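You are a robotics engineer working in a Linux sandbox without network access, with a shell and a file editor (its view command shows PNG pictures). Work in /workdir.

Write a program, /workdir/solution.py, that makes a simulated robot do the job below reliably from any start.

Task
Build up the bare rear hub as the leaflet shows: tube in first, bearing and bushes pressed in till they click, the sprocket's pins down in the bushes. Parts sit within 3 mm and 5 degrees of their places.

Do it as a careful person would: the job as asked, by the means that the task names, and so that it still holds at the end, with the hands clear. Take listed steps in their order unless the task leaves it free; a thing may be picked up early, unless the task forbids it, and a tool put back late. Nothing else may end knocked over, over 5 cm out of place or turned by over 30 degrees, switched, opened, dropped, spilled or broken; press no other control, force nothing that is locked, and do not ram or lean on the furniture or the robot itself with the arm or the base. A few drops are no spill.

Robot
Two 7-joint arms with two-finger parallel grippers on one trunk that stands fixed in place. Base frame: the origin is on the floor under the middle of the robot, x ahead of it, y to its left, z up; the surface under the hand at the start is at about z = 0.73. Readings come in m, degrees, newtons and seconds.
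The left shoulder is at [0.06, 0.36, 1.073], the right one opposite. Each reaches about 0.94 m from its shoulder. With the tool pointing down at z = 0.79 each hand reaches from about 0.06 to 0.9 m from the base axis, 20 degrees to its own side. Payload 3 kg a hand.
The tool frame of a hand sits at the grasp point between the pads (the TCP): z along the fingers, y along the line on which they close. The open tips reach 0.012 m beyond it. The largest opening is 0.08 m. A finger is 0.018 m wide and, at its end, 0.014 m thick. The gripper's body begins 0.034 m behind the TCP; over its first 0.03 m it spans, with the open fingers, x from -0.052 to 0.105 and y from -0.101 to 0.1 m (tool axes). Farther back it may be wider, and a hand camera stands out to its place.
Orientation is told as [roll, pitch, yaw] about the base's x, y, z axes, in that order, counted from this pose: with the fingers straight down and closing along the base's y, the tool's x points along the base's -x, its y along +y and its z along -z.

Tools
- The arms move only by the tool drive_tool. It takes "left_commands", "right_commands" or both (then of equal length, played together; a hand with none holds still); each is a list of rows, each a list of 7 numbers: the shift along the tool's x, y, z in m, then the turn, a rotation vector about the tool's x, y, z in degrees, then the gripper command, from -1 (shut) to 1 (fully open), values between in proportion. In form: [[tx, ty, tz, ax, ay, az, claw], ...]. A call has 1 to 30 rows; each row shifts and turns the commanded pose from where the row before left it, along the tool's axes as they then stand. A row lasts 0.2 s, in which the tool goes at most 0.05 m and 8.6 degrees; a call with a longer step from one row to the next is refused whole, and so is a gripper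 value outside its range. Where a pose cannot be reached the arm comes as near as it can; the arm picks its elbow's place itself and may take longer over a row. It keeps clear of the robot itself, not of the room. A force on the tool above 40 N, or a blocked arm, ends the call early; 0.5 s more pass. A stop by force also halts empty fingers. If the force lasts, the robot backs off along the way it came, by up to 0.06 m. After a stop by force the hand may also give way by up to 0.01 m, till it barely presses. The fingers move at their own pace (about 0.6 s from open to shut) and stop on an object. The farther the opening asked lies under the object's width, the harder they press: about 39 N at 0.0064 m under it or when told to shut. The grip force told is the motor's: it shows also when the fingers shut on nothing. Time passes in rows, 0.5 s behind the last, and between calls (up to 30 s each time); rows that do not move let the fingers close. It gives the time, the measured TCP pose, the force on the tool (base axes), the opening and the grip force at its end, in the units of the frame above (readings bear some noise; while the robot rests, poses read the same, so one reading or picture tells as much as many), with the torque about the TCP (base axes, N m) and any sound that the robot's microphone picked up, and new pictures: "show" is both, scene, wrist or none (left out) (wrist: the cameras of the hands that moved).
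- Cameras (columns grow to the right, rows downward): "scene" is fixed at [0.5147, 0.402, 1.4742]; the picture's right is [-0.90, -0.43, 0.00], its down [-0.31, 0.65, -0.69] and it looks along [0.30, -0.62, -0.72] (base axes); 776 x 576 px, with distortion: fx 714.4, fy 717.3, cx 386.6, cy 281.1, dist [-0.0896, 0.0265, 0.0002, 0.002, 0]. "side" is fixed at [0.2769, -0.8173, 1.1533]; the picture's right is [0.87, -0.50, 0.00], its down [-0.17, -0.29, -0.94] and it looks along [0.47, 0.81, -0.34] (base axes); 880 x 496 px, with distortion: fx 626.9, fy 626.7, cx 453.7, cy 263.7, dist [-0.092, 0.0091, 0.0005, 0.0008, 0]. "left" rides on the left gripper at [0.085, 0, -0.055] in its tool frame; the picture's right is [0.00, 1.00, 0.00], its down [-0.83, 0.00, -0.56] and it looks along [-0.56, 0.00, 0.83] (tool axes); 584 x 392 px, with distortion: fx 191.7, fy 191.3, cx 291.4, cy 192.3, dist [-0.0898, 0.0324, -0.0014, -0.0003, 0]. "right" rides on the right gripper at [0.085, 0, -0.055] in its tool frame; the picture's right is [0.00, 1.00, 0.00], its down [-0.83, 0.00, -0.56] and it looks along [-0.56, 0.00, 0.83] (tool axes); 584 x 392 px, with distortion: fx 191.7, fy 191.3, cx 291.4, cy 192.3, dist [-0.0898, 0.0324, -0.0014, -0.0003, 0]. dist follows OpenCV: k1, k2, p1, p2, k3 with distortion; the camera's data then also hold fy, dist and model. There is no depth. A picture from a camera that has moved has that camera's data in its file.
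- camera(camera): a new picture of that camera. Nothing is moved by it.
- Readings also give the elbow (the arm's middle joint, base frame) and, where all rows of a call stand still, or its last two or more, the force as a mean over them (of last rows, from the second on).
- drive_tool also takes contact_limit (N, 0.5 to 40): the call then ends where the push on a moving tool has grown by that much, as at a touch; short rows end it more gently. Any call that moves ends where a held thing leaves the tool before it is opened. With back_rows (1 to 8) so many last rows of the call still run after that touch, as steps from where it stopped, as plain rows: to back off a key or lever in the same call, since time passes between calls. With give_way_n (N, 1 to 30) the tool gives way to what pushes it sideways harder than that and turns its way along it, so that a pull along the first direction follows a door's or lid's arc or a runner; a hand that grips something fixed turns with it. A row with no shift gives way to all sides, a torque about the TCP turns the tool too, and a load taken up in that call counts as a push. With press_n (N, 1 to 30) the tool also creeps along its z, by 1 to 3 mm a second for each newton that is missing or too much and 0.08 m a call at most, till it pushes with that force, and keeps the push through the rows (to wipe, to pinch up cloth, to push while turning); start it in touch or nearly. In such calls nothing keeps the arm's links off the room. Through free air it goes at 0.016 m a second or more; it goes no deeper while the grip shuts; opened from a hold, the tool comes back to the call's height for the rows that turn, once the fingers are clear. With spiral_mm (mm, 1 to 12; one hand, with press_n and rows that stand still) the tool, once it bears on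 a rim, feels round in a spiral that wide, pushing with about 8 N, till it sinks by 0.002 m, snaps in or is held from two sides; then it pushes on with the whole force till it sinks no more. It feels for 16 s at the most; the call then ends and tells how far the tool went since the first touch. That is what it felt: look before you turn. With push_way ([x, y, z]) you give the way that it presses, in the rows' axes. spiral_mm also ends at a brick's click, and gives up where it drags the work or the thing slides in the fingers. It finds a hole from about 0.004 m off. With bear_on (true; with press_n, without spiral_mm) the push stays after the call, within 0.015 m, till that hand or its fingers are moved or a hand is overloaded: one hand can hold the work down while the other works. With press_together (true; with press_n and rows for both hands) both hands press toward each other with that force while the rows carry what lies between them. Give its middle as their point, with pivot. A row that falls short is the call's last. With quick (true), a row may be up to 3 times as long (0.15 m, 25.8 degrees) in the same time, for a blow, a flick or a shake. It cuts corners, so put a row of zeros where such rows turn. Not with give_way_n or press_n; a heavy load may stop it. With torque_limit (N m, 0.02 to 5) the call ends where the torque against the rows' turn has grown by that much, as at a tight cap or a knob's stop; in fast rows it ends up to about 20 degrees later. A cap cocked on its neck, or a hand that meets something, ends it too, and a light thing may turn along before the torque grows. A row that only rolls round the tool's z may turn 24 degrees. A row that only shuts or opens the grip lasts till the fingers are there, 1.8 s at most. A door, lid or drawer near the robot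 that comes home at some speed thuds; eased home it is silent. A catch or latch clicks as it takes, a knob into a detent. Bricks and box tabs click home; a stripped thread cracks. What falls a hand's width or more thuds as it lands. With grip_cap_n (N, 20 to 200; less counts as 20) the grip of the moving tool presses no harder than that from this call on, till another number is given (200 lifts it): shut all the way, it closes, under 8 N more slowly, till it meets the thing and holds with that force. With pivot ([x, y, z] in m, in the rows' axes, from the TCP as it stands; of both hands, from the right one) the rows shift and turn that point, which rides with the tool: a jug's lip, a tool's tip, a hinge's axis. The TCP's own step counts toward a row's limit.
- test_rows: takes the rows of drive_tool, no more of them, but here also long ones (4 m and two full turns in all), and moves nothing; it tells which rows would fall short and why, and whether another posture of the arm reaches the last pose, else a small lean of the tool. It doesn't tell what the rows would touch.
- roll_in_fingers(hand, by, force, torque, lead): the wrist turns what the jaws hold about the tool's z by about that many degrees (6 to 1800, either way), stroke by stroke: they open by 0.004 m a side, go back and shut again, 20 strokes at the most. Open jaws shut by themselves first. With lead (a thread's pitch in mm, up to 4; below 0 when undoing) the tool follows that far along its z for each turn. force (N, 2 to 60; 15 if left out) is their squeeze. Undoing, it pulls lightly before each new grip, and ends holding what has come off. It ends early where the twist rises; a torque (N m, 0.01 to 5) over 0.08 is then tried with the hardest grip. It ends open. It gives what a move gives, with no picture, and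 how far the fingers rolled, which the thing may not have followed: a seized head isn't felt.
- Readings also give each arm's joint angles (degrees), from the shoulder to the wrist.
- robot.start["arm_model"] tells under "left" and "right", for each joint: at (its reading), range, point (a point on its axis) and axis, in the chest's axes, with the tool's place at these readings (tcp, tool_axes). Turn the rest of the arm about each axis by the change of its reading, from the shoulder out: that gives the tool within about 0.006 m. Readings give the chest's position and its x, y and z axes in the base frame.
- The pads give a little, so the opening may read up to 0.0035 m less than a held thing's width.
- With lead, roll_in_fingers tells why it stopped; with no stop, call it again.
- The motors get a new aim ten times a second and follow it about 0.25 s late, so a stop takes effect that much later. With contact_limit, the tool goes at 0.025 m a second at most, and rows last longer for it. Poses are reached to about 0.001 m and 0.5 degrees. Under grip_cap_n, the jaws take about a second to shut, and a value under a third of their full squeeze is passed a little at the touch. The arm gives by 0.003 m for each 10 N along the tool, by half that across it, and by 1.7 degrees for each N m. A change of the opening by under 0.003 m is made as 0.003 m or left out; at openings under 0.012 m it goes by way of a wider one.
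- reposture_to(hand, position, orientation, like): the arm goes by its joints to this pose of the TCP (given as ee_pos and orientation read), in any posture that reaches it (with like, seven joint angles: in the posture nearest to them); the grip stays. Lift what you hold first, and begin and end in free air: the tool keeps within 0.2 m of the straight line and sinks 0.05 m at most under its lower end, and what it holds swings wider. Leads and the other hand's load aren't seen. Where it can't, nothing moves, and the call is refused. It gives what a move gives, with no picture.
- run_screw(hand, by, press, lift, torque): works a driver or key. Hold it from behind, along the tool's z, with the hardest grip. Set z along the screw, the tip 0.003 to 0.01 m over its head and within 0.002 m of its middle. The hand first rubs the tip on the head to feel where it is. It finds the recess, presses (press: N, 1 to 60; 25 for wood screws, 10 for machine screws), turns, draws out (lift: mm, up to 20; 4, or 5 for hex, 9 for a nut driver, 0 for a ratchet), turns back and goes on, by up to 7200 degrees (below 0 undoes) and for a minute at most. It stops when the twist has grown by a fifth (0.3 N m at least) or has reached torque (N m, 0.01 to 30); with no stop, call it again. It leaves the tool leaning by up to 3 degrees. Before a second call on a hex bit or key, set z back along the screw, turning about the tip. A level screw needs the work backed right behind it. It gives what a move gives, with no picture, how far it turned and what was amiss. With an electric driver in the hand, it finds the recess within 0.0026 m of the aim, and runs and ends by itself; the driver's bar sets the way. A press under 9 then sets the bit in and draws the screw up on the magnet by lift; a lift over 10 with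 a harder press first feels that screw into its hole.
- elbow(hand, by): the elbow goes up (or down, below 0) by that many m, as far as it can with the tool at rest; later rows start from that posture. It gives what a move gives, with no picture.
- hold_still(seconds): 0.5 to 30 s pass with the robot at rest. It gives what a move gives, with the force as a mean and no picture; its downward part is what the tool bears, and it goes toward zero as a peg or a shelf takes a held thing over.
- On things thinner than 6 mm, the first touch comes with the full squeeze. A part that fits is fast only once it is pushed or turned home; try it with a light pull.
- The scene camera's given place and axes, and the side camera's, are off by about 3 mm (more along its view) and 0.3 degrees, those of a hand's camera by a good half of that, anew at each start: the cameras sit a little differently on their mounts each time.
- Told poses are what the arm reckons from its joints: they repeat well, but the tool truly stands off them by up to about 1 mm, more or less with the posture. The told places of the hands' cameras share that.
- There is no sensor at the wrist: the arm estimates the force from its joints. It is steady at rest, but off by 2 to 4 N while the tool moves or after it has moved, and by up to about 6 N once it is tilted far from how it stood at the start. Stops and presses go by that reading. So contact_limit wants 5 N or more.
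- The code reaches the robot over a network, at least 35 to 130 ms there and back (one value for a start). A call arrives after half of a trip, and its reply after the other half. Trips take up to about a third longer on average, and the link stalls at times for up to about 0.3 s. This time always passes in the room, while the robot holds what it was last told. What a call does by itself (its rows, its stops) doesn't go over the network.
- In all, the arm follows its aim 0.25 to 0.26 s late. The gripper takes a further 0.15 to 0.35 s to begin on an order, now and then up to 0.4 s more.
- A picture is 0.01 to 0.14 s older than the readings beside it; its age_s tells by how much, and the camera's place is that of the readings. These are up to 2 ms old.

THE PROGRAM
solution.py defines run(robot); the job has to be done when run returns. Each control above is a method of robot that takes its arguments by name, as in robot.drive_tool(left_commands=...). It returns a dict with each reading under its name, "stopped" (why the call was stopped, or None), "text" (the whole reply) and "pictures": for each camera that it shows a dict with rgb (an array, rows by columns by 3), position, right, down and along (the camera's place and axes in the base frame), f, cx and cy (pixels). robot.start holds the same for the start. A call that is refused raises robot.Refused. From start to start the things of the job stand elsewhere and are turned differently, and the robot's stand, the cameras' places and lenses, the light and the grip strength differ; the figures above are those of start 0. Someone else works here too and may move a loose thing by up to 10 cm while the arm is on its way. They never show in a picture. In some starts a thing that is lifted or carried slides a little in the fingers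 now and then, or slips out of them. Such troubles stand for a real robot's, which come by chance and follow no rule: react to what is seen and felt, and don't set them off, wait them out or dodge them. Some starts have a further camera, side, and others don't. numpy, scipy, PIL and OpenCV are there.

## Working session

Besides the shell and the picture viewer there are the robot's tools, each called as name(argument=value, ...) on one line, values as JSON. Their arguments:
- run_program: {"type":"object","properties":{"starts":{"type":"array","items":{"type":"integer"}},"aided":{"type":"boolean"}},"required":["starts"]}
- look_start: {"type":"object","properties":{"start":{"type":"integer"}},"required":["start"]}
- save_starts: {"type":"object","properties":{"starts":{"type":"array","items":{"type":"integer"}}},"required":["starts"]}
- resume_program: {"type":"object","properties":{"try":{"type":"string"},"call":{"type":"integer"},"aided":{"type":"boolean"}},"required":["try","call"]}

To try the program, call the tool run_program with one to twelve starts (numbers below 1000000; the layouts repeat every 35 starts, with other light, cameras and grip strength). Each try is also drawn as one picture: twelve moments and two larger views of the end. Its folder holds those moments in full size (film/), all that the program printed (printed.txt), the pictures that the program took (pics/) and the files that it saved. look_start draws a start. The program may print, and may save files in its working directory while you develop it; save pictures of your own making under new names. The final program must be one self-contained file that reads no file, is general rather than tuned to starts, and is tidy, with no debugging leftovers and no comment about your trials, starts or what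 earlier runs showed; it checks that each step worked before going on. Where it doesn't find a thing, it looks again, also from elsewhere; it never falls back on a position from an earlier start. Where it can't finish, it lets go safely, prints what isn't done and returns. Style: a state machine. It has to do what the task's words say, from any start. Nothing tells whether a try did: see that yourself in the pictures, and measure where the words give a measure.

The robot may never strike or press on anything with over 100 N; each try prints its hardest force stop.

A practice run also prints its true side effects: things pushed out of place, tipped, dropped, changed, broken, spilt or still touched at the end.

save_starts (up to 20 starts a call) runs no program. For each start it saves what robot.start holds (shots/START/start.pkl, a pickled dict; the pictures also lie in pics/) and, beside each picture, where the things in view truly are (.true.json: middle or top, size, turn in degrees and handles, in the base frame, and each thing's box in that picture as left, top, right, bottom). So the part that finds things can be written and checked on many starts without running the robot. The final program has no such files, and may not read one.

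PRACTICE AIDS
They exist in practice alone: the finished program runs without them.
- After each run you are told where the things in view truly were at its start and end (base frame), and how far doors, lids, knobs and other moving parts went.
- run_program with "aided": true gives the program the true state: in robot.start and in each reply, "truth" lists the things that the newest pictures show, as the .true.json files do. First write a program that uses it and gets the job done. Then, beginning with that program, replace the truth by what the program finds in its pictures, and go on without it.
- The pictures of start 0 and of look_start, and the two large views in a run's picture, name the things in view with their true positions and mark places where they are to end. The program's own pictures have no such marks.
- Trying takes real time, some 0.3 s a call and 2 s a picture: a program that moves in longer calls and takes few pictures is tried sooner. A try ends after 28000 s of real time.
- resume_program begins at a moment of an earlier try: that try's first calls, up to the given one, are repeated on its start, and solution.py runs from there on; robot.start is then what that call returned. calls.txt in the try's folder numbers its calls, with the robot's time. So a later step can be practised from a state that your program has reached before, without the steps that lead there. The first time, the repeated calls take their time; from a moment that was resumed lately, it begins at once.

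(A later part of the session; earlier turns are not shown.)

run_program(starts=[100,101,102,103,104,105,106,107,108,109], aided=false)

```text
start 100: the program ran to its end; ended at 520 s after 311 calls; force stops 1, the hardest at 40 N; side effects: none; picture: runs/019_start100/film.png
truly, at the start (base frame, m): bare rear hub middle [0.686, -0.167, 0.774], turned 5.0 degrees; black bearing spacer tube middle [0.802, -0.21, 0.751], turned -1.0 degrees; rear sprocket middle [0.639, -0.344, 0.749], turned 10.0 degrees; axle collar middle [0.693, -0.002, 0.742], turned 3.0 degrees; sealed wheel bearing middle [0.586, 0.056, 0.735], turned 92.0 degrees; rubber cush bush middle [0.572, -0.013, 0.744], turned -45.0 degrees; rubber cush bush middle [0.644, 0.059, 0.744], turned -57.0 degrees; rubber cush bush middle [0.645, -0.057, 0.744], turned 90.0 degrees; rubber cush bush middle [0.821, 0.14, 0.744], turned 115.0 degrees; collar block middle [0.775, -0.32, 0.737], turned -90.0 degrees
truly, at the end (base frame, m): bare rear hub middle [0.686, -0.167, 0.774], turned 5.0 degrees; black bearing spacer tube middle [0.686, -0.167, 0.79], turned -17.0 degrees; rear sprocket middle [0.686, -0.167, 0.801], turned 95.0 degrees; axle collar middle [0.686, -0.167, 0.825], turned 23.0 degrees; sealed wheel bearing middle [0.686, -0.167, 0.816], turned 78.0 degrees; rubber cush bush middle [0.716, -0.193, 0.784], turned 68.0 degrees; rubber cush bush middle [0.712, -0.137, 0.784], turned -176.0 degrees; rubber cush bush middle [0.66, -0.198, 0.784], turned -7.0 degrees; rubber cush bush middle [0.655, -0.141, 0.784], turned 76.0 degrees; blue plastic tray middle [0.76, 0.395, 0.745], turned -90.0 degrees
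Setback: the bush slipped out of the fingers.
The hub is built up.

start 101: the program ran to its end; ended at 483 s after 295 calls; force stops 0; side effects: none; picture: runs/019_start101/film.png
truly, at the start (base frame, m): bare rear hub middle [0.822, -0.123, 0.774], turned 92.0 degrees; black bearing spacer tube middle [0.613, 0.054, 0.751], turned 77.0 degrees; rear sprocket middle [0.683, -0.336, 0.749], turned 175.0 degrees; axle collar middle [0.871, -0.274, 0.742], turned 70.0 degrees; sealed wheel bearing middle [0.71, -0.05, 0.735], turned 77.0 degrees; rubber cush bush middle [0.686, 0.048, 0.744], turned -77.0 degrees; rubber cush bush middle [0.637, -0.112, 0.744], turned 36.0 degrees; rubber cush bush middle [0.739, 0.145, 0.744], turned -157.0 degrees; rubber cush bush middle [0.622, -0.174, 0.744], turned -66.0 degrees; collar block middle [0.825, -0.27, 0.737], turned -90.0 degrees
truly, at the end (base frame, m): bare rear hub middle [0.819, -0.124, 0.774], turned 92.0 degrees; black bearing spacer tube middle [0.819, -0.124, 0.79], turned 76.0 degrees; rear sprocket middle [0.819, -0.124, 0.801], turned -87.0 degrees; axle collar middle [0.819, -0.124, 0.825], turned 101.0 degrees; sealed wheel bearing middle [0.819, -0.124, 0.816], turned 78.0 degrees; rubber cush bush middle [0.849, -0.151, 0.784], turned -105.0 degrees; rubber cush bush middle [0.79, -0.097, 0.784], turned 22.0 degrees; rubber cush bush middle [0.846, -0.094, 0.784], turned -164.0 degrees; rubber cush bush middle [0.792, -0.153, 0.784], turned -179.0 degrees
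Setback: the bush is not where it was.
The hub is built up.

start 102: the program ran to its end; ended at 527 s after 315 calls; force stops 0; side effects: none; picture: runs/019_start102/film.png
truly, at the start (base frame, m): bare rear hub middle [0.784, -0.116, 0.774], turned -83.0 degrees; black bearing spacer tube middle [0.855, -0.241, 0.751], turned 42.0 degrees; rear sprocket middle [0.621, -0.305, 0.749], turned 7.0 degrees; axle collar middle [0.848, 0.033, 0.742], turned -138.0 degrees; sealed wheel bearing middle [0.584, -0.181, 0.735], turned -53.0 degrees; rubber cush bush middle [0.645, 0.068, 0.744], turned 69.0 degrees; rubber cush bush middle [0.646, -0.194, 0.744], turned 68.0 degrees; rubber cush bush middle [0.614, -0.066, 0.744], turned 23.0 degrees; rubber cush bush middle [0.663, -0.133, 0.744], turned 108.0 degrees; collar block middle [0.775, -0.27, 0.737], turned -90.0 degrees
truly, at the end (base frame, m): bare rear hub middle [0.783, -0.116, 0.774], turned -83.0 degrees; black bearing spacer tube middle [0.783, -0.116, 0.79], turned 43.0 degrees; rear sprocket middle [0.783, -0.116, 0.801], turned 97.0 degrees; axle collar middle [0.783, -0.116, 0.825], turned -124.0 degrees; sealed wheel bearing middle [0.783, -0.116, 0.816], turned 23.0 degrees; rubber cush bush middle [0.808, -0.085, 0.784], turned 83.0 degrees; rubber cush bush middle [0.815, -0.141, 0.784], turned 143.0 degrees; rubber cush bush middle [0.751, -0.092, 0.784], turned -180.0 degrees; rubber cush bush middle [0.759, -0.148, 0.784], turned 3.0 degrees; blue plastic tray middle [0.76, 0.445, 0.745], turned -90.0 degrees
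Setback: the bush is not where it was.
The hub is built up.

start 103: the program ran to its end; ended at 493 s after 298 calls; force stops 0; side effects: none; picture: runs/019_start103/film.png
truly, at the start (base frame, m): bare rear hub middle [0.772, 0.024, 0.774], turned -105.0 degrees; black bearing spacer tube middle [0.65, 0.05, 0.751], turned -14.0 degrees; rear sprocket middle [0.638, -0.214, 0.749], turned -180.0 degrees; axle collar middle [0.65, -0.014, 0.742], turned 9.0 degrees; sealed wheel bearing middle [0.675, 0.156, 0.735], turned -120.0 degrees; rubber cush bush middle [0.786, -0.099, 0.744], turned 52.0 degrees; rubber cush bush middle [0.776, 0.214, 0.744], turned 23.0 degrees; rubber cush bush middle [0.825, 0.243, 0.744], turned 123.0 degrees; rubber cush bush middle [0.624, -0.117, 0.744], turned -97.0 degrees; collar block middle [0.775, -0.17, 0.737], turned -90.0 degrees
truly, at the end (base frame, m): bare rear hub middle [0.771, 0.024, 0.774], turned -105.0 degrees; black bearing spacer tube middle [0.771, 0.024, 0.79], turned -44.0 degrees; rear sprocket middle [0.77, 0.024, 0.801], turned 165.0 degrees; axle collar middle [0.771, 0.024, 0.825], turned -5.0 degrees; sealed wheel bearing middle [0.771, 0.024, 0.816], turned 135.0 degrees; rubber cush bush middle [0.736, 0.004, 0.784], turned 136.0 degrees; rubber cush bush middle [0.805, 0.044, 0.784], turned 52.0 degrees; rubber cush bush middle [0.791, -0.011, 0.784], turned 19.0 degrees; rubber cush bush middle [0.751, 0.059, 0.784], turned -51.0 degrees
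Setback: the bush is not where it was.
The hub is built up.

start 104: the program ran to its end; ended at 450 s after 286 calls; force stops 0; side effects: none; picture: runs/019_start104/film.png
truly, at the start (base frame, m): bare rear hub middle [0.645, 0.017, 0.774], turned 6.0 degrees; black bearing spacer tube middle [0.646, 0.328, 0.751], turned 143.0 degrees; rear sprocket middle [0.623, -0.163, 0.749], turned -97.0 degrees; axle collar middle [0.769, -0.185, 0.742], turned 44.0 degrees; sealed wheel bearing middle [0.619, 0.267, 0.735], turned 18.0 degrees; rubber cush bush middle [0.626, 0.147, 0.744], turned -146.0 degrees; rubber cush bush middle [0.811, 0.009, 0.744], turned -15.0 degrees; rubber cush bush middle [0.813, 0.219, 0.744], turned -83.0 degrees; rubber cush bush middle [0.55, 0.227, 0.744], turned 157.0 degrees; collar block middle [0.775, -0.12, 0.737], turned -90.0 degrees
truly, at the end (base frame, m): bare rear hub middle [0.645, 0.017, 0.774], turned 6.0 degrees; black bearing spacer tube middle [0.645, 0.017, 0.79], turned 53.0 degrees; rear sprocket middle [0.646, 0.017, 0.801], turned -84.0 degrees; axle collar middle [0.646, 0.017, 0.825], turned 119.0 degrees; sealed wheel bearing middle [0.645, 0.017, 0.816], turned -72.0 degrees; rubber cush bush middle [0.614, 0.043, 0.784], turned -70.0 degrees; rubber cush bush middle [0.62, -0.014, 0.784], turned 30.0 degrees; rubber cush bush middle [0.671, 0.048, 0.784], turned -37.0 degrees; rubber cush bush middle [0.676, -0.008, 0.784], turned 157.0 degrees
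The hub is built up.

start 105: the program ran to its end; ended at 646 s after 387 calls; force stops 0; side effects: none; picture: runs/019_start105/film.png
truly, at the start (base frame, m): bare rear hub middle [0.833, -0.131, 0.774], turned -86.0 degrees; black bearing spacer tube middle [0.756, 0.088, 0.751], turned 107.0 degrees; rear sprocket middle [0.682, -0.326, 0.749], turned -73.0 degrees; axle collar middle [0.628, -0.167, 0.742], turned 150.0 degrees; sealed wheel bearing middle [0.849, 0.008, 0.735], turned 8.0 degrees; rubber cush bush middle [0.694, -0.198, 0.744], turned -66.0 degrees; rubber cush bush middle [0.638, -0.076, 0.744], turned 119.0 degrees; rubber cush bush middle [0.686, -0.135, 0.744], turned 37.0 degrees; rubber cush bush middle [0.709, -0.007, 0.744], turned 23.0 degrees; collar block middle [0.825, -0.32, 0.737], turned -90.0 degrees
truly, at the end (base frame, m): bare rear hub middle [0.832, -0.131, 0.774], turned -86.0 degrees; black bearing spacer tube middle [0.832, -0.131, 0.79], turned 76.0 degrees; rear sprocket middle [0.832, -0.131, 0.801], turned 4.0 degrees; axle collar middle [0.832, -0.131, 0.825], turned -158.0 degrees; sealed wheel bearing middle [0.832, -0.131, 0.816], turned 25.0 degrees; rubber cush bush middle [0.858, -0.101, 0.784], turned 10.0 degrees; rubber cush bush middle [0.806, -0.161, 0.784], turned -15.0 degrees; rubber cush bush middle [0.802, -0.105, 0.784], turned -8.0 degrees; rubber cush bush middle [0.862, -0.157, 0.784], turned -7.0 degrees
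Setback: the bearing slipped out of the fingers.
Setback: the bearing had to be set down.
Setback: the bush slipped out of the fingers.
Setback: the collar slipped out of the fingers.
The hub is built up.

start 106: the program ran to its end; ended at 427 s after 279 calls; force stops 0; side effects: none; picture: runs/019_start106/film.png
truly, at the start (base frame, m): bare rear hub middle [0.786, 0.048, 0.774], turned -92.0 degrees; black bearing spacer tube middle [0.722, 0.158, 0.751], turned 61.0 degrees; rear sprocket middle [0.631, -0.191, 0.749], turned 19.0 degrees; axle collar middle [0.617, 0.046, 0.742], turned -124.0 degrees; sealed wheel bearing middle [0.797, 0.228, 0.735], turned 83.0 degrees; rubber cush bush middle [0.576, -0.02, 0.744], turned 2.0 degrees; rubber cush bush middle [0.621, 0.159, 0.744], turned -159.0 degrees; rubber cush bush middle [0.681, -0.018, 0.744], turned -83.0 degrees; rubber cush bush middle [0.664, 0.26, 0.744], turned 3.0 degrees; collar block middle [0.775, -0.17, 0.737], turned -90.0 degrees
truly, at the end (base frame, m): bare rear hub middle [0.785, 0.048, 0.774], turned -92.0 degrees; black bearing spacer tube middle [0.785, 0.048, 0.79], turned 46.0 degrees; rear sprocket middle [0.785, 0.048, 0.801], turned -2.0 degrees; axle collar middle [0.785, 0.049, 0.825], turned -154.0 degrees; sealed wheel bearing middle [0.785, 0.048, 0.816], turned 97.0 degrees; rubber cush bush middle [0.812, 0.019, 0.784], turned -58.0 degrees; rubber cush bush middle [0.814, 0.076, 0.784], turned -175.0 degrees; rubber cush bush middle [0.756, 0.021, 0.784], turned -53.0 degrees; rubber cush bush middle [0.757, 0.077, 0.784], turned 123.0 degrees
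The hub is built up.

start 107: the program ran to its end; ended at 444 s after 285 calls; force stops 0; side effects: none; picture: runs/019_start107/film.png
truly, at the start (base frame, m): bare rear hub middle [0.762, -0.075, 0.774], turned -87.0 degrees; black bearing spacer tube middle [0.723, 0.036, 0.751], turned 4.0 degrees; rear sprocket middle [0.63, -0.285, 0.749], turned -88.0 degrees; axle collar middle [0.771, -0.359, 0.742], turned 123.0 degrees; sealed wheel bearing middle [0.679, 0.077, 0.735], turned -3.0 degrees; rubber cush bush middle [0.788, 0.168, 0.744], turned 169.0 degrees; rubber cush bush middle [0.647, -0.032, 0.744], turned -2.0 degrees; rubber cush bush middle [0.626, 0.032, 0.744], turned 74.0 degrees; rubber cush bush middle [0.58, -0.029, 0.744], turned -110.0 degrees; blue plastic tray middle [0.76, 0.445, 0.745], turned -90.0 degrees; collar block middle [0.775, -0.27, 0.737], turned -90.0 degrees
truly, at the end (base frame, m): bare rear hub middle [0.762, -0.075, 0.774], turned -87.0 degrees; black bearing spacer tube middle [0.762, -0.076, 0.79], turned -86.0 degrees; rear sprocket middle [0.761, -0.075, 0.801], turned 3.0 degrees; axle collar middle [0.762, -0.075, 0.825], turned 153.0 degrees; sealed wheel bearing middle [0.762, -0.075, 0.816], turned -93.0 degrees; rubber cush bush middle [0.732, -0.049, 0.784], turned 153.0 degrees; rubber cush bush middle [0.735, -0.105, 0.784], turned -152.0 degrees; rubber cush bush middle [0.791, -0.102, 0.784], turned 13.0 degrees; rubber cush bush middle [0.788, -0.045, 0.784], turned -50.0 degrees; blue plastic tray middle [0.76, 0.445, 0.745], turned -90.0 degrees
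The hub is built up.

start 108: the program ran to its end; ended at 501 s after 310 calls; force stops 0; side effects: none; picture: runs/019_start108/film.png
truly, at the start (base frame, m): bare rear hub middle [0.773, 0.041, 0.774], turned -106.0 degrees; black bearing spacer tube middle [0.575, 0.146, 0.751], turned -36.0 degrees; rear sprocket middle [0.641, -0.26, 0.749], turned -65.0 degrees; axle collar middle [0.765, -0.29, 0.742], turned 59.0 degrees; sealed wheel bearing middle [0.825, 0.216, 0.735], turned 157.0 degrees; rubber cush bush middle [0.676, -0.086, 0.744], turned -92.0 degrees; rubber cush bush middle [0.561, 0.006, 0.744], turned -164.0 degrees; rubber cush bush middle [0.621, 0.127, 0.744], turned 85.0 degrees; rubber cush bush middle [0.667, 0.217, 0.744], turned -26.0 degrees; collar block middle [0.775, -0.22, 0.737], turned -90.0 degrees; blue plastic tray middle [0.76, 0.495, 0.745], turned -90.0 degrees
truly, at the end (base frame, m): bare rear hub middle [0.756, 0.123, 0.774], turned -106.0 degrees; black bearing spacer tube middle [0.756, 0.124, 0.79], turned 9.0 degrees; rear sprocket middle [0.756, 0.123, 0.801], turned -16.0 degrees; axle collar middle [0.756, 0.123, 0.825], turned 135.0 degrees; sealed wheel bearing middle [0.756, 0.123, 0.816], turned 125.0 degrees; rubber cush bush middle [0.736, 0.158, 0.784], turned 43.0 degrees; rubber cush bush middle [0.791, 0.143, 0.784], turned -164.0 degrees; rubber cush bush middle [0.721, 0.104, 0.784], turned 86.0 degrees; rubber cush bush middle [0.776, 0.088, 0.784], turned 109.0 degrees; blue plastic tray middle [0.76, 0.495, 0.745], turned -90.0 degrees
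Setback: the hub is not where it was.
The hub is built up.

start 109: the program ran to its end; ended at 647 s after 333 calls; force stops 0; side effects: none; picture: runs/019_start109/film.png
truly, at the start (base frame, m): bare rear hub middle [0.778, -0.174, 0.774], turned -90.0 degrees; black bearing spacer tube middle [0.568, 0.021, 0.751], turned -146.0 degrees; rear sprocket middle [0.634, -0.356, 0.749], turned -4.0 degrees; axle collar middle [0.619, -0.104, 0.742], turned -66.0 degrees; sealed wheel bearing middle [0.72, -0.025, 0.735], turned 44.0 degrees; rubber cush bush middle [0.623, 0.121, 0.744], turned 22.0 degrees; rubber cush bush middle [0.81, 0.023, 0.744], turned -37.0 degrees; rubber cush bush middle [0.668, -0.208, 0.744], turned 30.0 degrees; rubber cush bush middle [0.618, -0.166, 0.744], turned -5.0 degrees; collar block middle [0.775, -0.32, 0.737], turned -90.0 degrees
truly, at the end (base frame, m): bare rear hub middle [0.779, -0.172, 0.774], turned -90.0 degrees; black bearing spacer tube middle [0.779, -0.172, 0.79], turned -116.0 degrees; rear sprocket middle [0.779, -0.172, 0.801], turned -1.0 degrees; axle collar middle [0.779, -0.172, 0.825], turned -20.0 degrees; sealed wheel bearing middle [0.779, -0.172, 0.816], turned 59.0 degrees; rubber cush bush middle [0.807, -0.2, 0.784], turned -54.0 degrees; rubber cush bush middle [0.751, -0.2, 0.784], turned 157.0 degrees; rubber cush bush middle [0.807, -0.144, 0.784], turned -90.0 degrees; rubber cush bush middle [0.751, -0.144, 0.784], turned 90.0 degrees; blue plastic tray middle [0.76, 0.395, 0.745], turned -90.0 degrees
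Setback: the bush is not where it was.
Setback: the sprocket slipped out of the fingers.
The hub is built up.
```

View /workdir/runs/019_start105/film.png

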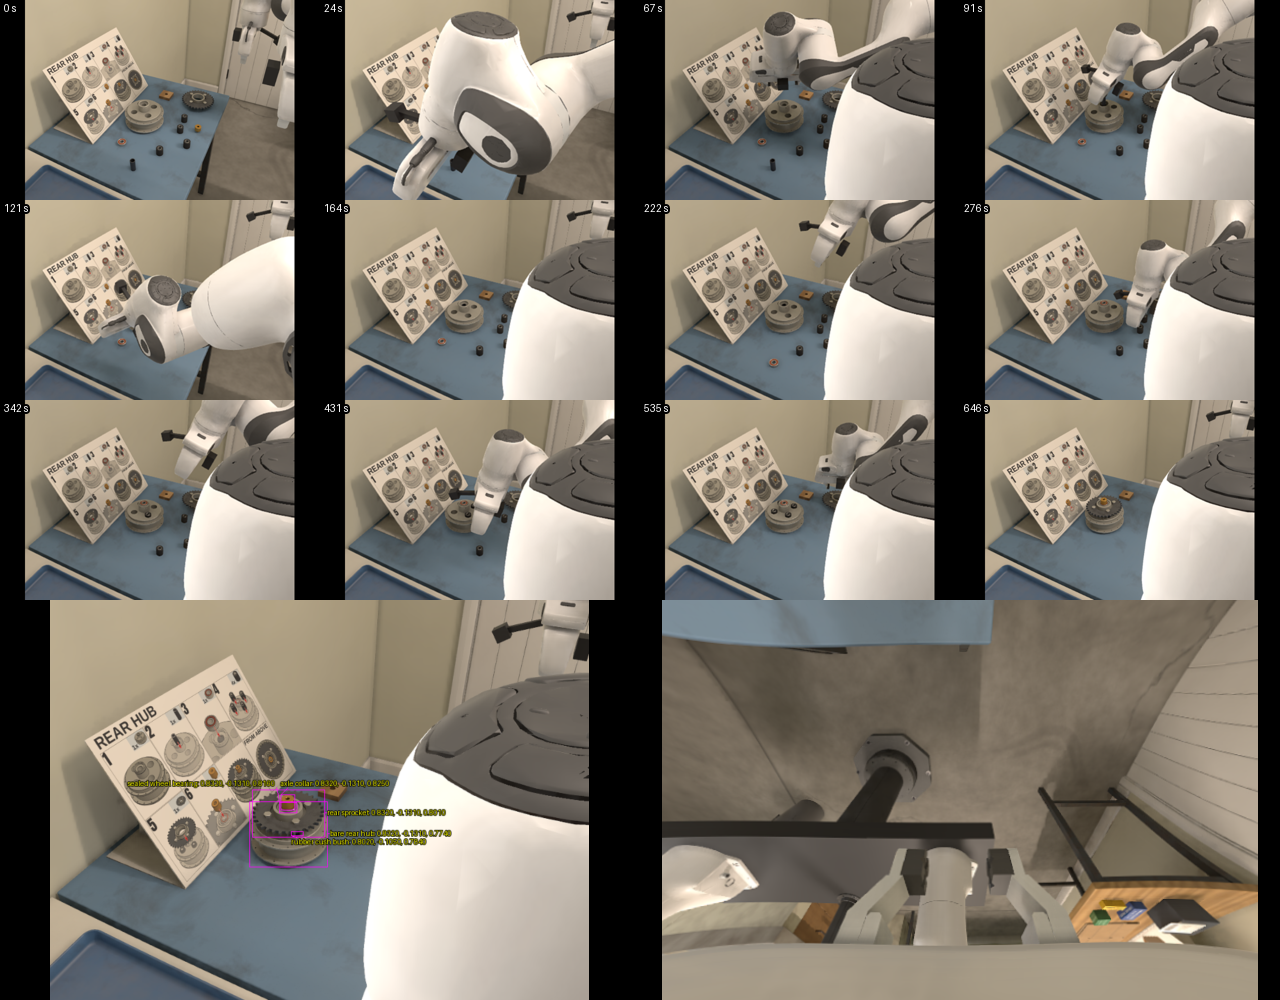

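View /workdir/runs/019_start108/film.png

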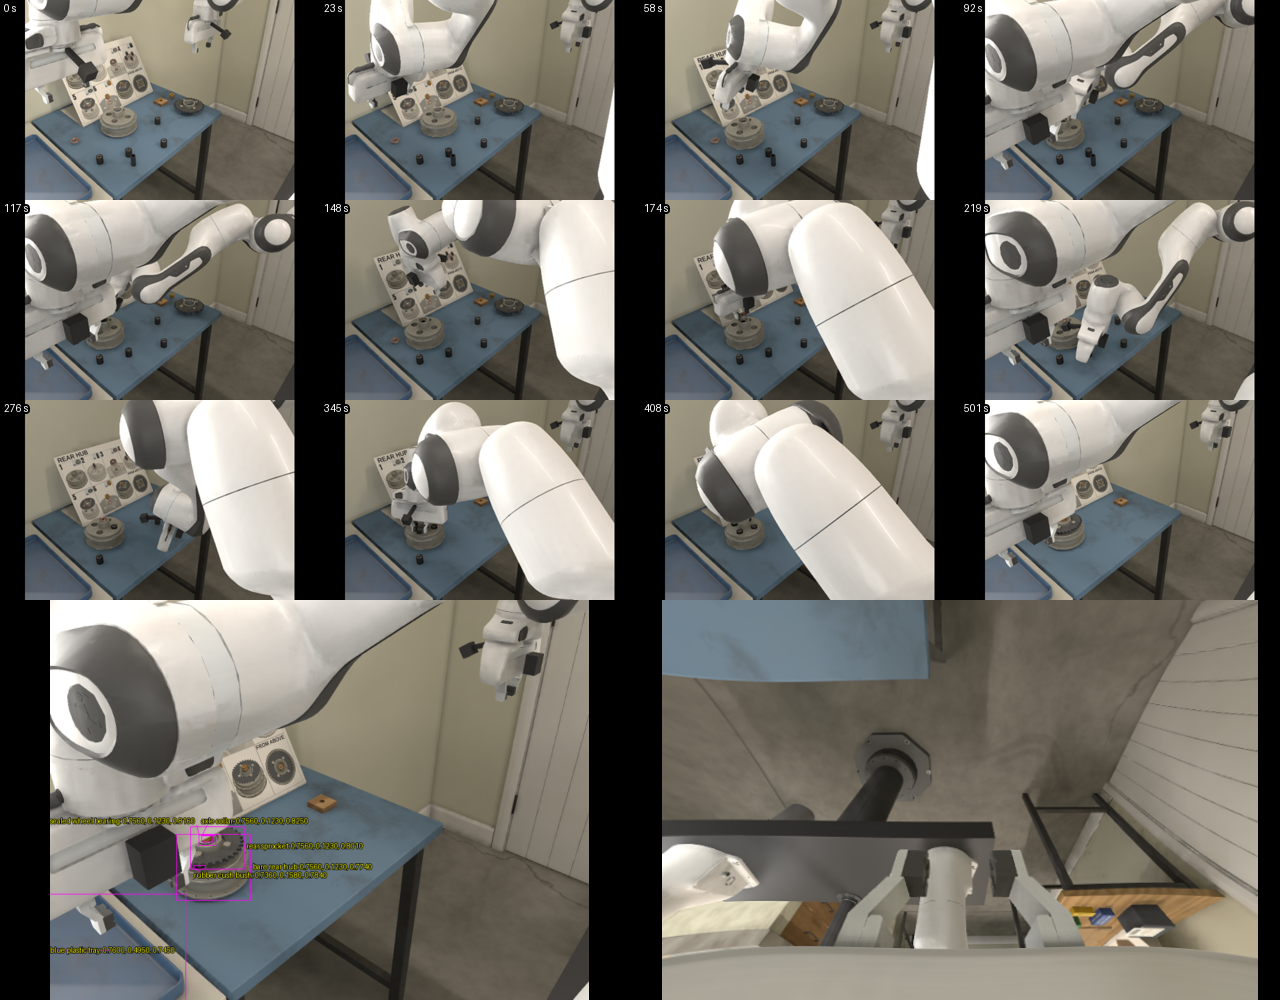

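```bash
cd /workdir; cp solution.py dev/final_v1.py; ls runs/019_start100; grep -n -i "stop" runs/019_start100/calls.txt | head; sed -n 1,5p runs/019_start100/calls.txt | cut -c1-200
```

```text
calls.txt
film
film.png
pics
printed.txt
solution.py
1 5.8 s drive_tool
2 7.4 s reposture_to
3 12.9 s drive_tool
4 14.5 s reposture_to
5 16.7 s drive_tool
```

run_program(starts=[110,111,112,113,114,115,116,117,118,119,120,121], aided=false)

```text
start 110: the program ran to its end; ended at 489 s after 301 calls; force stops 0; side effects: none; picture: runs/020_start110/film.png
truly, at the start (base frame, m): bare rear hub middle [0.78, -0.05, 0.774], turned -90.0 degrees; black bearing spacer tube middle [0.85, 0.06, 0.751], turned 153.0 degrees; rear sprocket middle [0.628, -0.22, 0.749], turned -73.0 degrees; axle collar middle [0.773, -0.3, 0.742], turned 41.0 degrees; sealed wheel bearing middle [0.621, -0.085, 0.735], turned -33.0 degrees; rubber cush bush middle [0.619, -0.019, 0.744], turned 28.0 degrees; rubber cush bush middle [0.752, 0.121, 0.744], turned 94.0 degrees; rubber cush bush middle [0.688, 0.129, 0.744], turned -38.0 degrees; rubber cush bush middle [0.843, 0.153, 0.744], turned -95.0 degrees; collar block middle [0.775, -0.22, 0.737], turned -90.0 degrees
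truly, at the end (base frame, m): bare rear hub middle [0.779, -0.05, 0.774], turned -90.0 degrees; black bearing spacer tube middle [0.779, -0.05, 0.79], turned 168.0 degrees; rear sprocket middle [0.779, -0.05, 0.801], turned -1.0 degrees; axle collar middle [0.779, -0.05, 0.825], turned 56.0 degrees; sealed wheel bearing middle [0.779, -0.05, 0.816], turned -78.0 degrees; rubber cush bush middle [0.807, -0.078, 0.784], turned 13.0 degrees; rubber cush bush middle [0.751, -0.021, 0.784], turned 78.0 degrees; rubber cush bush middle [0.807, -0.022, 0.784], turned -39.0 degrees; rubber cush bush middle [0.751, -0.078, 0.784], turned -65.0 degrees; blue plastic tray middle [0.76, 0.495, 0.745], turned -90.0 degrees
Setback: the bush is not where it was.
The hub is built up.

start 111: the program ran to its end; ended at 712 s after 376 calls; force stops 0; side effects: none; picture: runs/020_start111/film.png
truly, at the start (base frame, m): bare rear hub middle [0.747, 0.013, 0.774], turned 2.0 degrees; black bearing spacer tube middle [0.816, -0.103, 0.751], turned 148.0 degrees; rear sprocket middle [0.631, -0.176, 0.749], turned 29.0 degrees; axle collar middle [0.769, -0.11, 0.742], turned 75.0 degrees; sealed wheel bearing middle [0.804, 0.133, 0.735], turned -173.0 degrees; rubber cush bush middle [0.636, 0.228, 0.744], turned -16.0 degrees; rubber cush bush middle [0.679, 0.127, 0.744], turned 125.0 degrees; rubber cush bush middle [0.577, 0.134, 0.744], turned -107.0 degrees; rubber cush bush middle [0.542, 0.183, 0.744], turned -157.0 degrees; collar block middle [0.775, -0.22, 0.737], turned -90.0 degrees
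truly, at the end (base frame, m): bare rear hub middle [0.746, 0.013, 0.774], turned 2.0 degrees; black bearing spacer tube middle [0.746, 0.013, 0.79], turned 163.0 degrees; rear sprocket middle [0.746, 0.014, 0.801], turned 2.0 degrees; axle collar middle [0.746, 0.013, 0.825], turned 62.0 degrees; sealed wheel bearing middle [0.746, 0.013, 0.816], turned 142.0 degrees; rubber cush bush middle [0.718, -0.016, 0.784], turned -31.0 degrees; rubber cush bush middle [0.717, 0.041, 0.784], turned -86.0 degrees; rubber cush bush middle [0.775, -0.014, 0.784], turned 149.0 degrees; rubber cush bush middle [0.773, 0.043, 0.784], turned 83.0 degrees; blue plastic tray middle [0.76, 0.495, 0.745], turned -90.0 degrees
Setback: the collar is not where it was.
Setback: the collar had to be set down.
Setback: the collar had to be set down.
The hub is built up.

start 112: the program ran to its end; ended at 471 s after 285 calls; force stops 0; side effects: none; picture: runs/020_start112/film.png
truly, at the start (base frame, m): bare rear hub middle [0.776, 0.018, 0.774], turned -95.0 degrees; black bearing spacer tube middle [0.875, 0.269, 0.751], turned 79.0 degrees; rear sprocket middle [0.618, -0.229, 0.749], turned 133.0 degrees; axle collar middle [0.842, -0.258, 0.742], turned 88.0 degrees; sealed wheel bearing middle [0.665, 0.176, 0.735], turned 76.0 degrees; rubber cush bush middle [0.563, 0.204, 0.744], turned -32.0 degrees; rubber cush bush middle [0.65, 0.053, 0.744], turned -138.0 degrees; rubber cush bush middle [0.633, -0.054, 0.744], turned 130.0 degrees; rubber cush bush middle [0.742, 0.213, 0.744], turned 127.0 degrees; collar block middle [0.775, -0.17, 0.737], turned -90.0 degrees
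truly, at the end (base frame, m): bare rear hub middle [0.776, 0.018, 0.774], turned -95.0 degrees; black bearing spacer tube middle [0.776, 0.018, 0.79], turned 63.0 degrees; rear sprocket middle [0.776, 0.018, 0.801], turned 175.0 degrees; axle collar middle [0.776, 0.017, 0.825], turned 118.0 degrees; sealed wheel bearing middle [0.776, 0.018, 0.816], turned 17.0 degrees; rubber cush bush middle [0.802, -0.013, 0.784], turned -167.0 degrees; rubber cush bush middle [0.745, -0.008, 0.784], turned -108.0 degrees; rubber cush bush middle [0.806, 0.044, 0.784], turned 175.0 degrees; rubber cush bush middle [0.75, 0.048, 0.784], turned -97.0 degrees
The hub is built up.

start 113: the program ran to its end; ended at 498 s after 299 calls; force stops 0; side effects: none; picture: runs/020_start113/film.png
truly, at the start (base frame, m): bare rear hub middle [0.832, -0.177, 0.774], turned -85.0 degrees; black bearing spacer tube middle [0.776, -0.017, 0.751], turned 104.0 degrees; rear sprocket middle [0.706, -0.354, 0.749], turned -93.0 degrees; axle collar middle [0.693, -0.211, 0.742], turned -70.0 degrees; sealed wheel bearing middle [0.847, -0.003, 0.735], turned 105.0 degrees; rubber cush bush middle [0.623, 0.01, 0.744], turned -26.0 degrees; rubber cush bush middle [0.677, -0.089, 0.744], turned 11.0 degrees; rubber cush bush middle [0.82, 0.052, 0.744], turned 81.0 degrees; rubber cush bush middle [0.623, -0.046, 0.744], turned -13.0 degrees; blue plastic tray middle [0.81, 0.395, 0.745], turned -90.0 degrees
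truly, at the end (base frame, m): bare rear hub middle [0.831, -0.178, 0.774], turned -85.0 degrees; black bearing spacer tube middle [0.831, -0.177, 0.79], turned 88.0 degrees; rear sprocket middle [0.83, -0.177, 0.801], turned 5.0 degrees; axle collar middle [0.831, -0.177, 0.825], turned -41.0 degrees; sealed wheel bearing middle [0.831, -0.178, 0.816], turned 102.0 degrees; rubber cush bush middle [0.805, -0.208, 0.784], turned -116.0 degrees; rubber cush bush middle [0.8, -0.152, 0.784], turned -33.0 degrees; rubber cush bush middle [0.861, -0.203, 0.784], turned 21.0 degrees; rubber cush bush middle [0.857, -0.147, 0.784], turned 47.0 degrees
Setback: the bearing is not where it was.
The hub is built up.

start 114: the program ran to its end; ended at 758 s after 405 calls; force stops 0; side effects: none; picture: runs/020_start114/film.png
truly, at the start (base frame, m): bare rear hub middle [0.789, -0.18, 0.774], turned -83.0 degrees; black bearing spacer tube middle [0.809, -0.057, 0.751], turned 97.0 degrees; rear sprocket middle [0.613, -0.169, 0.749], turned 83.0 degrees; axle collar middle [0.711, -0.381, 0.742], turned 152.0 degrees; sealed wheel bearing middle [0.592, 0.005, 0.735], turned -59.0 degrees; rubber cush bush middle [0.76, 0.014, 0.744], turned -51.0 degrees; rubber cush bush middle [0.744, 0.073, 0.744], turned 7.0 degrees; rubber cush bush middle [0.652, -0.059, 0.744], turned -172.0 degrees; rubber cush bush middle [0.877, 0.128, 0.744], turned 158.0 degrees; collar block middle [0.755, -0.341, 0.737], turned -107.0 degrees; blue plastic tray middle [0.76, 0.395, 0.745], turned -90.0 degrees; rear hub leaflet middle [0.984, -0.15, 0.863], turned -90.0 degrees
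truly, at the end (base frame, m): bare rear hub middle [0.788, -0.18, 0.774], turned -84.0 degrees; black bearing spacer tube middle [0.789, -0.18, 0.79], turned 68.0 degrees; rear sprocket middle [0.788, -0.18, 0.801], turned -174.0 degrees; axle collar middle [0.788, -0.18, 0.825], turned -134.0 degrees; sealed wheel bearing middle [0.788, -0.18, 0.816], turned -33.0 degrees; rubber cush bush middle [0.82, -0.205, 0.784], turned -96.0 degrees; rubber cush bush middle [0.757, -0.155, 0.784], turned -53.0 degrees; rubber cush bush middle [0.763, -0.211, 0.784], turned 53.0 degrees; rubber cush bush middle [0.813, -0.148, 0.784], turned 53.0 degrees; collar block middle [0.755, -0.341, 0.737], turned -107.0 degrees; blue plastic tray middle [0.76, 0.395, 0.745], turned -90.0 degrees
Setback: the bush is not where it was.
Setback: the bush had to be set down.
Setback: the collar slipped out of the fingers.
Setback: the collar slipped out of the fingers.
Setback: the collar had to be set down.
The hub is built up.

start 115: the program ran to its end; ended at 467 s after 288 calls; force stops 0; side effects: none; picture: runs/020_start115/film.png
truly, at the start (base frame, m): bare rear hub middle [0.791, -0.084, 0.774], turned -87.0 degrees; black bearing spacer tube middle [0.638, 0.178, 0.751], turned -178.0 degrees; rear sprocket middle [0.632, -0.27, 0.749], turned -154.0 degrees; axle collar middle [0.664, -0.05, 0.742], turned -94.0 degrees; sealed wheel bearing middle [0.836, 0.146, 0.735], turned -48.0 degrees; rubber cush bush middle [0.781, 0.209, 0.744], turned -111.0 degrees; rubber cush bush middle [0.678, 0.012, 0.744], turned 121.0 degrees; rubber cush bush middle [0.796, 0.073, 0.744], turned 171.0 degrees; rubber cush bush middle [0.71, 0.081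, 0.744], turned 5.0 degrees; collar block middle [0.775, -0.22, 0.737], turned -90.0 degrees
truly, at the end (base frame, m): bare rear hub middle [0.789, -0.084, 0.774], turned -87.0 degrees; black bearing spacer tube middle [0.79, -0.084, 0.79], turned 153.0 degrees; rear sprocket middle [0.79, -0.084, 0.801], turned -87.0 degrees; axle collar middle [0.789, -0.084, 0.825], turned -78.0 degrees; sealed wheel bearing middle [0.789, -0.084, 0.816], turned -87.0 degrees; rubber cush bush middle [0.76, -0.057, 0.784], turned -141.0 degrees; rubber cush bush middle [0.763, -0.114, 0.784], turned -14.0 degrees; rubber cush bush middle [0.816, -0.054, 0.784], turned 156.0 degrees; rubber cush bush middle [0.819, -0.111, 0.784], turned -55.0 degrees; blue plastic tray middle [0.76, 0.495, 0.745], turned -90.0 degrees
The hub is built up.

start 116: the program ran to its end; ended at 438 s after 282 calls; force stops 0; side effects: none; picture: runs/020_start116/film.png
truly, at the start (base frame, m): bare rear hub middle [0.788, -0.082, 0.774], turned -94.0 degrees; black bearing spacer tube middle [0.794, 0.224, 0.751], turned 36.0 degrees; rear sprocket middle [0.598, -0.161, 0.749], turned -61.0 degrees; axle collar middle [0.623, -0.01, 0.742], turned -164.0 degrees; sealed wheel bearing middle [0.675, 0.134, 0.735], turned -111.0 degrees; rubber cush bush middle [0.798, 0.054, 0.744], turned 8.0 degrees; rubber cush bush middle [0.685, 0.046, 0.744], turned -144.0 degrees; rubber cush bush middle [0.58, 0.17, 0.744], turned 12.0 degrees; rubber cush bush middle [0.671, 0.218, 0.744], turned -121.0 degrees; collar block middle [0.775, -0.22, 0.737], turned -90.0 degrees
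truly, at the end (base frame, m): bare rear hub middle [0.784, -0.08, 0.774], turned -94.0 degrees; black bearing spacer tube middle [0.784, -0.08, 0.79], turned -24.0 degrees; rear sprocket middle [0.784, -0.08, 0.801], turned -4.0 degrees; axle collar middle [0.784, -0.08, 0.825], turned -149.0 degrees; sealed wheel bearing middle [0.784, -0.08, 0.816], turned 175.0 degrees; rubber cush bush middle [0.757, -0.05, 0.784], turned 8.0 degrees; rubber cush bush middle [0.754, -0.107, 0.784], turned 66.0 degrees; rubber cush bush middle [0.81, -0.11, 0.784], turned -46.0 degrees; rubber cush bush middle [0.814, -0.054, 0.784], turned -135.0 degrees; blue plastic tray middle [0.76, 0.495, 0.745], turned -90.0 degrees
The hub is built up.

start 117: the program ran to its end; ended at 1167 s after 521 calls; force stops 0; side effects: none; picture: runs/020_start117/film.png
truly, at the start (base frame, m): bare rear hub middle [0.817, -0.037, 0.774], turned -93.0 degrees; black bearing spacer tube middle [0.691, -0.04, 0.751], turned -163.0 degrees; rear sprocket middle [0.695, -0.21, 0.749], turned 95.0 degrees; axle collar middle [0.683, -0.083, 0.742], turned -85.0 degrees; sealed wheel bearing middle [0.688, 0.226, 0.735], turned -177.0 degrees; rubber cush bush middle [0.677, 0.027, 0.744], turned -80.0 degrees; rubber cush bush middle [0.765, 0.09, 0.744], turned -163.0 degrees; rubber cush bush middle [0.794, 0.187, 0.744], turned 127.0 degrees; rubber cush bush middle [0.609, 0.071, 0.744], turned 60.0 degrees; blue plastic tray middle [0.81, 0.495, 0.745], turned -90.0 degrees; collar block middle [0.825, -0.22, 0.737], turned -90.0 degrees
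truly, at the end (base frame, m): bare rear hub middle [0.831, 0.014, 0.774], turned -91.0 degrees; black bearing spacer tube middle [0.831, 0.014, 0.79], turned 152.0 degrees; rear sprocket middle [0.695, -0.21, 0.749], turned 95.0 degrees; axle collar middle [0.683, -0.083, 0.742], turned -85.0 degrees; sealed wheel bearing middle [0.831, 0.014, 0.816], turned 109.0 degrees; rubber cush bush middle [0.683, 0.068, 0.744], turned -6.0 degrees; rubber cush bush middle [0.804, 0.043, 0.784], turned -163.0 degrees; rubber cush bush middle [0.859, -0.015, 0.784], turned 36.0 degrees; rubber cush bush middle [0.803, -0.014, 0.784], turned 105.0 degrees
Setback: the hub is not where it was.
Setback: the bush had to be set down.
Setback: the bush had to be set down.
Setback: the bush had to be set down.
Setback: the bush had to be set down.
Setback: the bush had to be set down.
Setback: the bush had to be set down.
Setback: the bush had to be set down.
Setback: the bush had to be set down.
Setback: the bush had to be set down.
Setback: the bush had to be set down.
Setback: the bush had to be set down.
Setback: the bush had to be set down.
Not done: bush, sprocket, collar.

start 118: the program ran to its end; ended at 531 s after 314 calls; force stops 0; side effects: none; picture: runs/020_start118/film.png
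truly, at the start (base frame, m): bare rear hub middle [0.786, -0.191, 0.774], turned -87.0 degrees; black bearing spacer tube middle [0.812, -0.025, 0.751], turned 179.0 degrees; rear sprocket middle [0.586, -0.127, 0.749], turned 66.0 degrees; axle collar middle [0.637, -0.298, 0.742], turned 149.0 degrees; sealed wheel bearing middle [0.811, 0.115, 0.735], turned -53.0 degrees; rubber cush bush middle [0.634, 0.031, 0.744], turned 72.0 degrees; rubber cush bush middle [0.637, 0.127, 0.744], turned -54.0 degrees; rubber cush bush middle [0.832, -0.067, 0.744], turned 165.0 degrees; rubber cush bush middle [0.685, 0.087, 0.744], turned 169.0 degrees; collar block middle [0.775, -0.32, 0.737], turned -90.0 degrees; blue plastic tray middle [0.76, 0.395, 0.745], turned -90.0 degrees
truly, at the end (base frame, m): bare rear hub middle [0.786, -0.191, 0.774], turned -87.0 degrees; black bearing spacer tube middle [0.786, -0.192, 0.79], turned -166.0 degrees; rear sprocket middle [0.785, -0.192, 0.801], turned -178.0 degrees; axle collar middle [0.785, -0.191, 0.825], turned -136.0 degrees; sealed wheel bearing middle [0.786, -0.191, 0.816], turned -69.0 degrees; rubber cush bush middle [0.813, -0.162, 0.784], turned 72.0 degrees; rubber cush bush middle [0.815, -0.218, 0.784], turned -128.0 degrees; rubber cush bush middle [0.759, -0.221, 0.784], turned 1.0 degrees; rubber cush bush middle [0.756, -0.164, 0.784], turned 109.0 degrees; blue plastic tray middle [0.76, 0.395, 0.745], turned -90.0 degrees
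Setback: the bearing had to be set down.
The hub is built up.

start 119: the program ran to its end; ended at 429 s after 279 calls; force stops 0; side effects: none; picture: runs/020_start119/film.png
truly, at the start (base frame, m): bare rear hub middle [0.75, 0.003, 0.774], turned -177.0 degrees; black bearing spacer tube middle [0.668, 0.281, 0.751], turned -101.0 degrees; rear sprocket middle [0.606, -0.212, 0.749], turned 32.0 degrees; axle collar middle [0.625, -0.055, 0.742], turned -77.0 degrees; sealed wheel bearing middle [0.727, 0.224, 0.735], turned -131.0 degrees; rubber cush bush middle [0.846, 0.167, 0.744], turned -133.0 degrees; rubber cush bush middle [0.681, 0.151, 0.744], turned 88.0 degrees; rubber cush bush middle [0.623, 0.135, 0.744], turned 37.0 degrees; rubber cush bush middle [0.846, 0.254, 0.744], turned 19.0 degrees; collar block middle [0.775, -0.17, 0.737], turned -90.0 degrees
truly, at the end (base frame, m): bare rear hub middle [0.749, 0.004, 0.774], turned -177.0 degrees; black bearing spacer tube middle [0.749, 0.004, 0.79], turned -177.0 degrees; rear sprocket middle [0.749, 0.004, 0.801], turned 93.0 degrees; axle collar middle [0.749, 0.004, 0.825], turned -91.0 degrees; sealed wheel bearing middle [0.749, 0.004, 0.816], turned -176.0 degrees; rubber cush bush middle [0.779, -0.023, 0.784], turned -163.0 degrees; rubber cush bush middle [0.719, 0.031, 0.784], turned -137.0 degrees; rubber cush bush middle [0.776, 0.034, 0.784], turned 36.0 degrees; rubber cush bush middle [0.722, -0.026, 0.784], turned -131.0 degrees
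The hub is built up.

start 120: the program ran to its end; ended at 513 s after 304 calls; force stops 0; side effects: none; picture: runs/020_start120/film.png
truly, at the start (base frame, m): bare rear hub middle [0.792, 0.031, 0.774], turned -89.0 degrees; black bearing spacer tube middle [0.841, 0.176, 0.751], turned -68.0 degrees; rear sprocket middle [0.627, -0.106, 0.749], turned -2.0 degrees; axle collar middle [0.805, -0.096, 0.742], turned 69.0 degrees; sealed wheel bearing middle [0.595, 0.249, 0.735], turned 38.0 degrees; rubber cush bush middle [0.633, 0.072, 0.744], turned 174.0 degrees; rubber cush bush middle [0.709, 0.172, 0.744], turned -175.0 degrees; rubber cush bush middle [0.666, 0.251, 0.744], turned -1.0 degrees; rubber cush bush middle [0.596, 0.147, 0.744], turned 134.0 degrees; collar block middle [0.775, -0.17, 0.737], turned -90.0 degrees; blue plastic tray middle [0.76, 0.545, 0.745], turned -90.0 degrees; rear hub leaflet middle [0.984, 0.0, 0.863], turned -90.0 degrees
truly, at the end (base frame, m): bare rear hub middle [0.791, 0.031, 0.774], turned -89.0 degrees; black bearing spacer tube middle [0.791, 0.031, 0.79], turned -85.0 degrees; rear sprocket middle [0.792, 0.031, 0.801], turned 1.0 degrees; axle collar middle [0.792, 0.031, 0.825], turned 9.0 degrees; sealed wheel bearing middle [0.791, 0.031, 0.816], turned -59.0 degrees; rubber cush bush middle [0.763, 0.002, 0.784], turned -172.0 degrees; rubber cush bush middle [0.82, 0.003, 0.784], turned 79.0 degrees; rubber cush bush middle [0.819, 0.06, 0.784], turned -31.0 degrees; rubber cush bush middle [0.763, 0.059, 0.784], turned -105.0 degrees
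Setback: the bearing is not where it was.
The hub is built up.

start 121: the program ran to its end; ended at 488 s after 301 calls; force stops 0; side effects: none; picture: runs/020_start121/film.png
truly, at the start (base frame, m): bare rear hub middle [0.784, -0.001, 0.774], turned -93.0 degrees; black bearing spacer tube middle [0.594, 0.035, 0.751], turned 89.0 degrees; rear sprocket middle [0.611, -0.094, 0.749], turned -176.0 degrees; axle collar middle [0.841, -0.193, 0.742], turned -2.0 degrees; sealed wheel bearing middle [0.828, 0.216, 0.735], turned -9.0 degrees; rubber cush bush middle [0.673, -0.21, 0.744], turned -144.0 degrees; rubber cush bush middle [0.768, -0.149, 0.744], turned -172.0 degrees; rubber cush bush middle [0.674, 0.157, 0.744], turned -117.0 degrees; rubber cush bush middle [0.597, 0.166, 0.744], turned -65.0 degrees; collar block middle [0.775, -0.27, 0.737], turned -90.0 degrees; blue plastic tray middle [0.76, 0.445, 0.745], turned -90.0 degrees
truly, at the end (base frame, m): bare rear hub middle [0.781, -0.002, 0.774], turned -93.0 degrees; black bearing spacer tube middle [0.781, -0.002, 0.79], turned 43.0 degrees; rear sprocket middle [0.782, -0.002, 0.801], turned -93.0 degrees; axle collar middle [0.781, -0.002, 0.825], turned 13.0 degrees; sealed wheel bearing middle [0.781, -0.002, 0.816], turned 65.0 degrees; rubber cush bush middle [0.755, 0.028, 0.784], turned -144.0 degrees; rubber cush bush middle [0.811, 0.025, 0.784], turned -83.0 degrees; rubber cush bush middle [0.752, -0.029, 0.784], turned 91.0 degrees; rubber cush bush middle [0.808, -0.032, 0.784], turned -125.0 degrees; blue plastic tray middle [0.76, 0.445, 0.745], turned -90.0 degrees
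Setback: the bush is not where it was.
The hub is built up.
```

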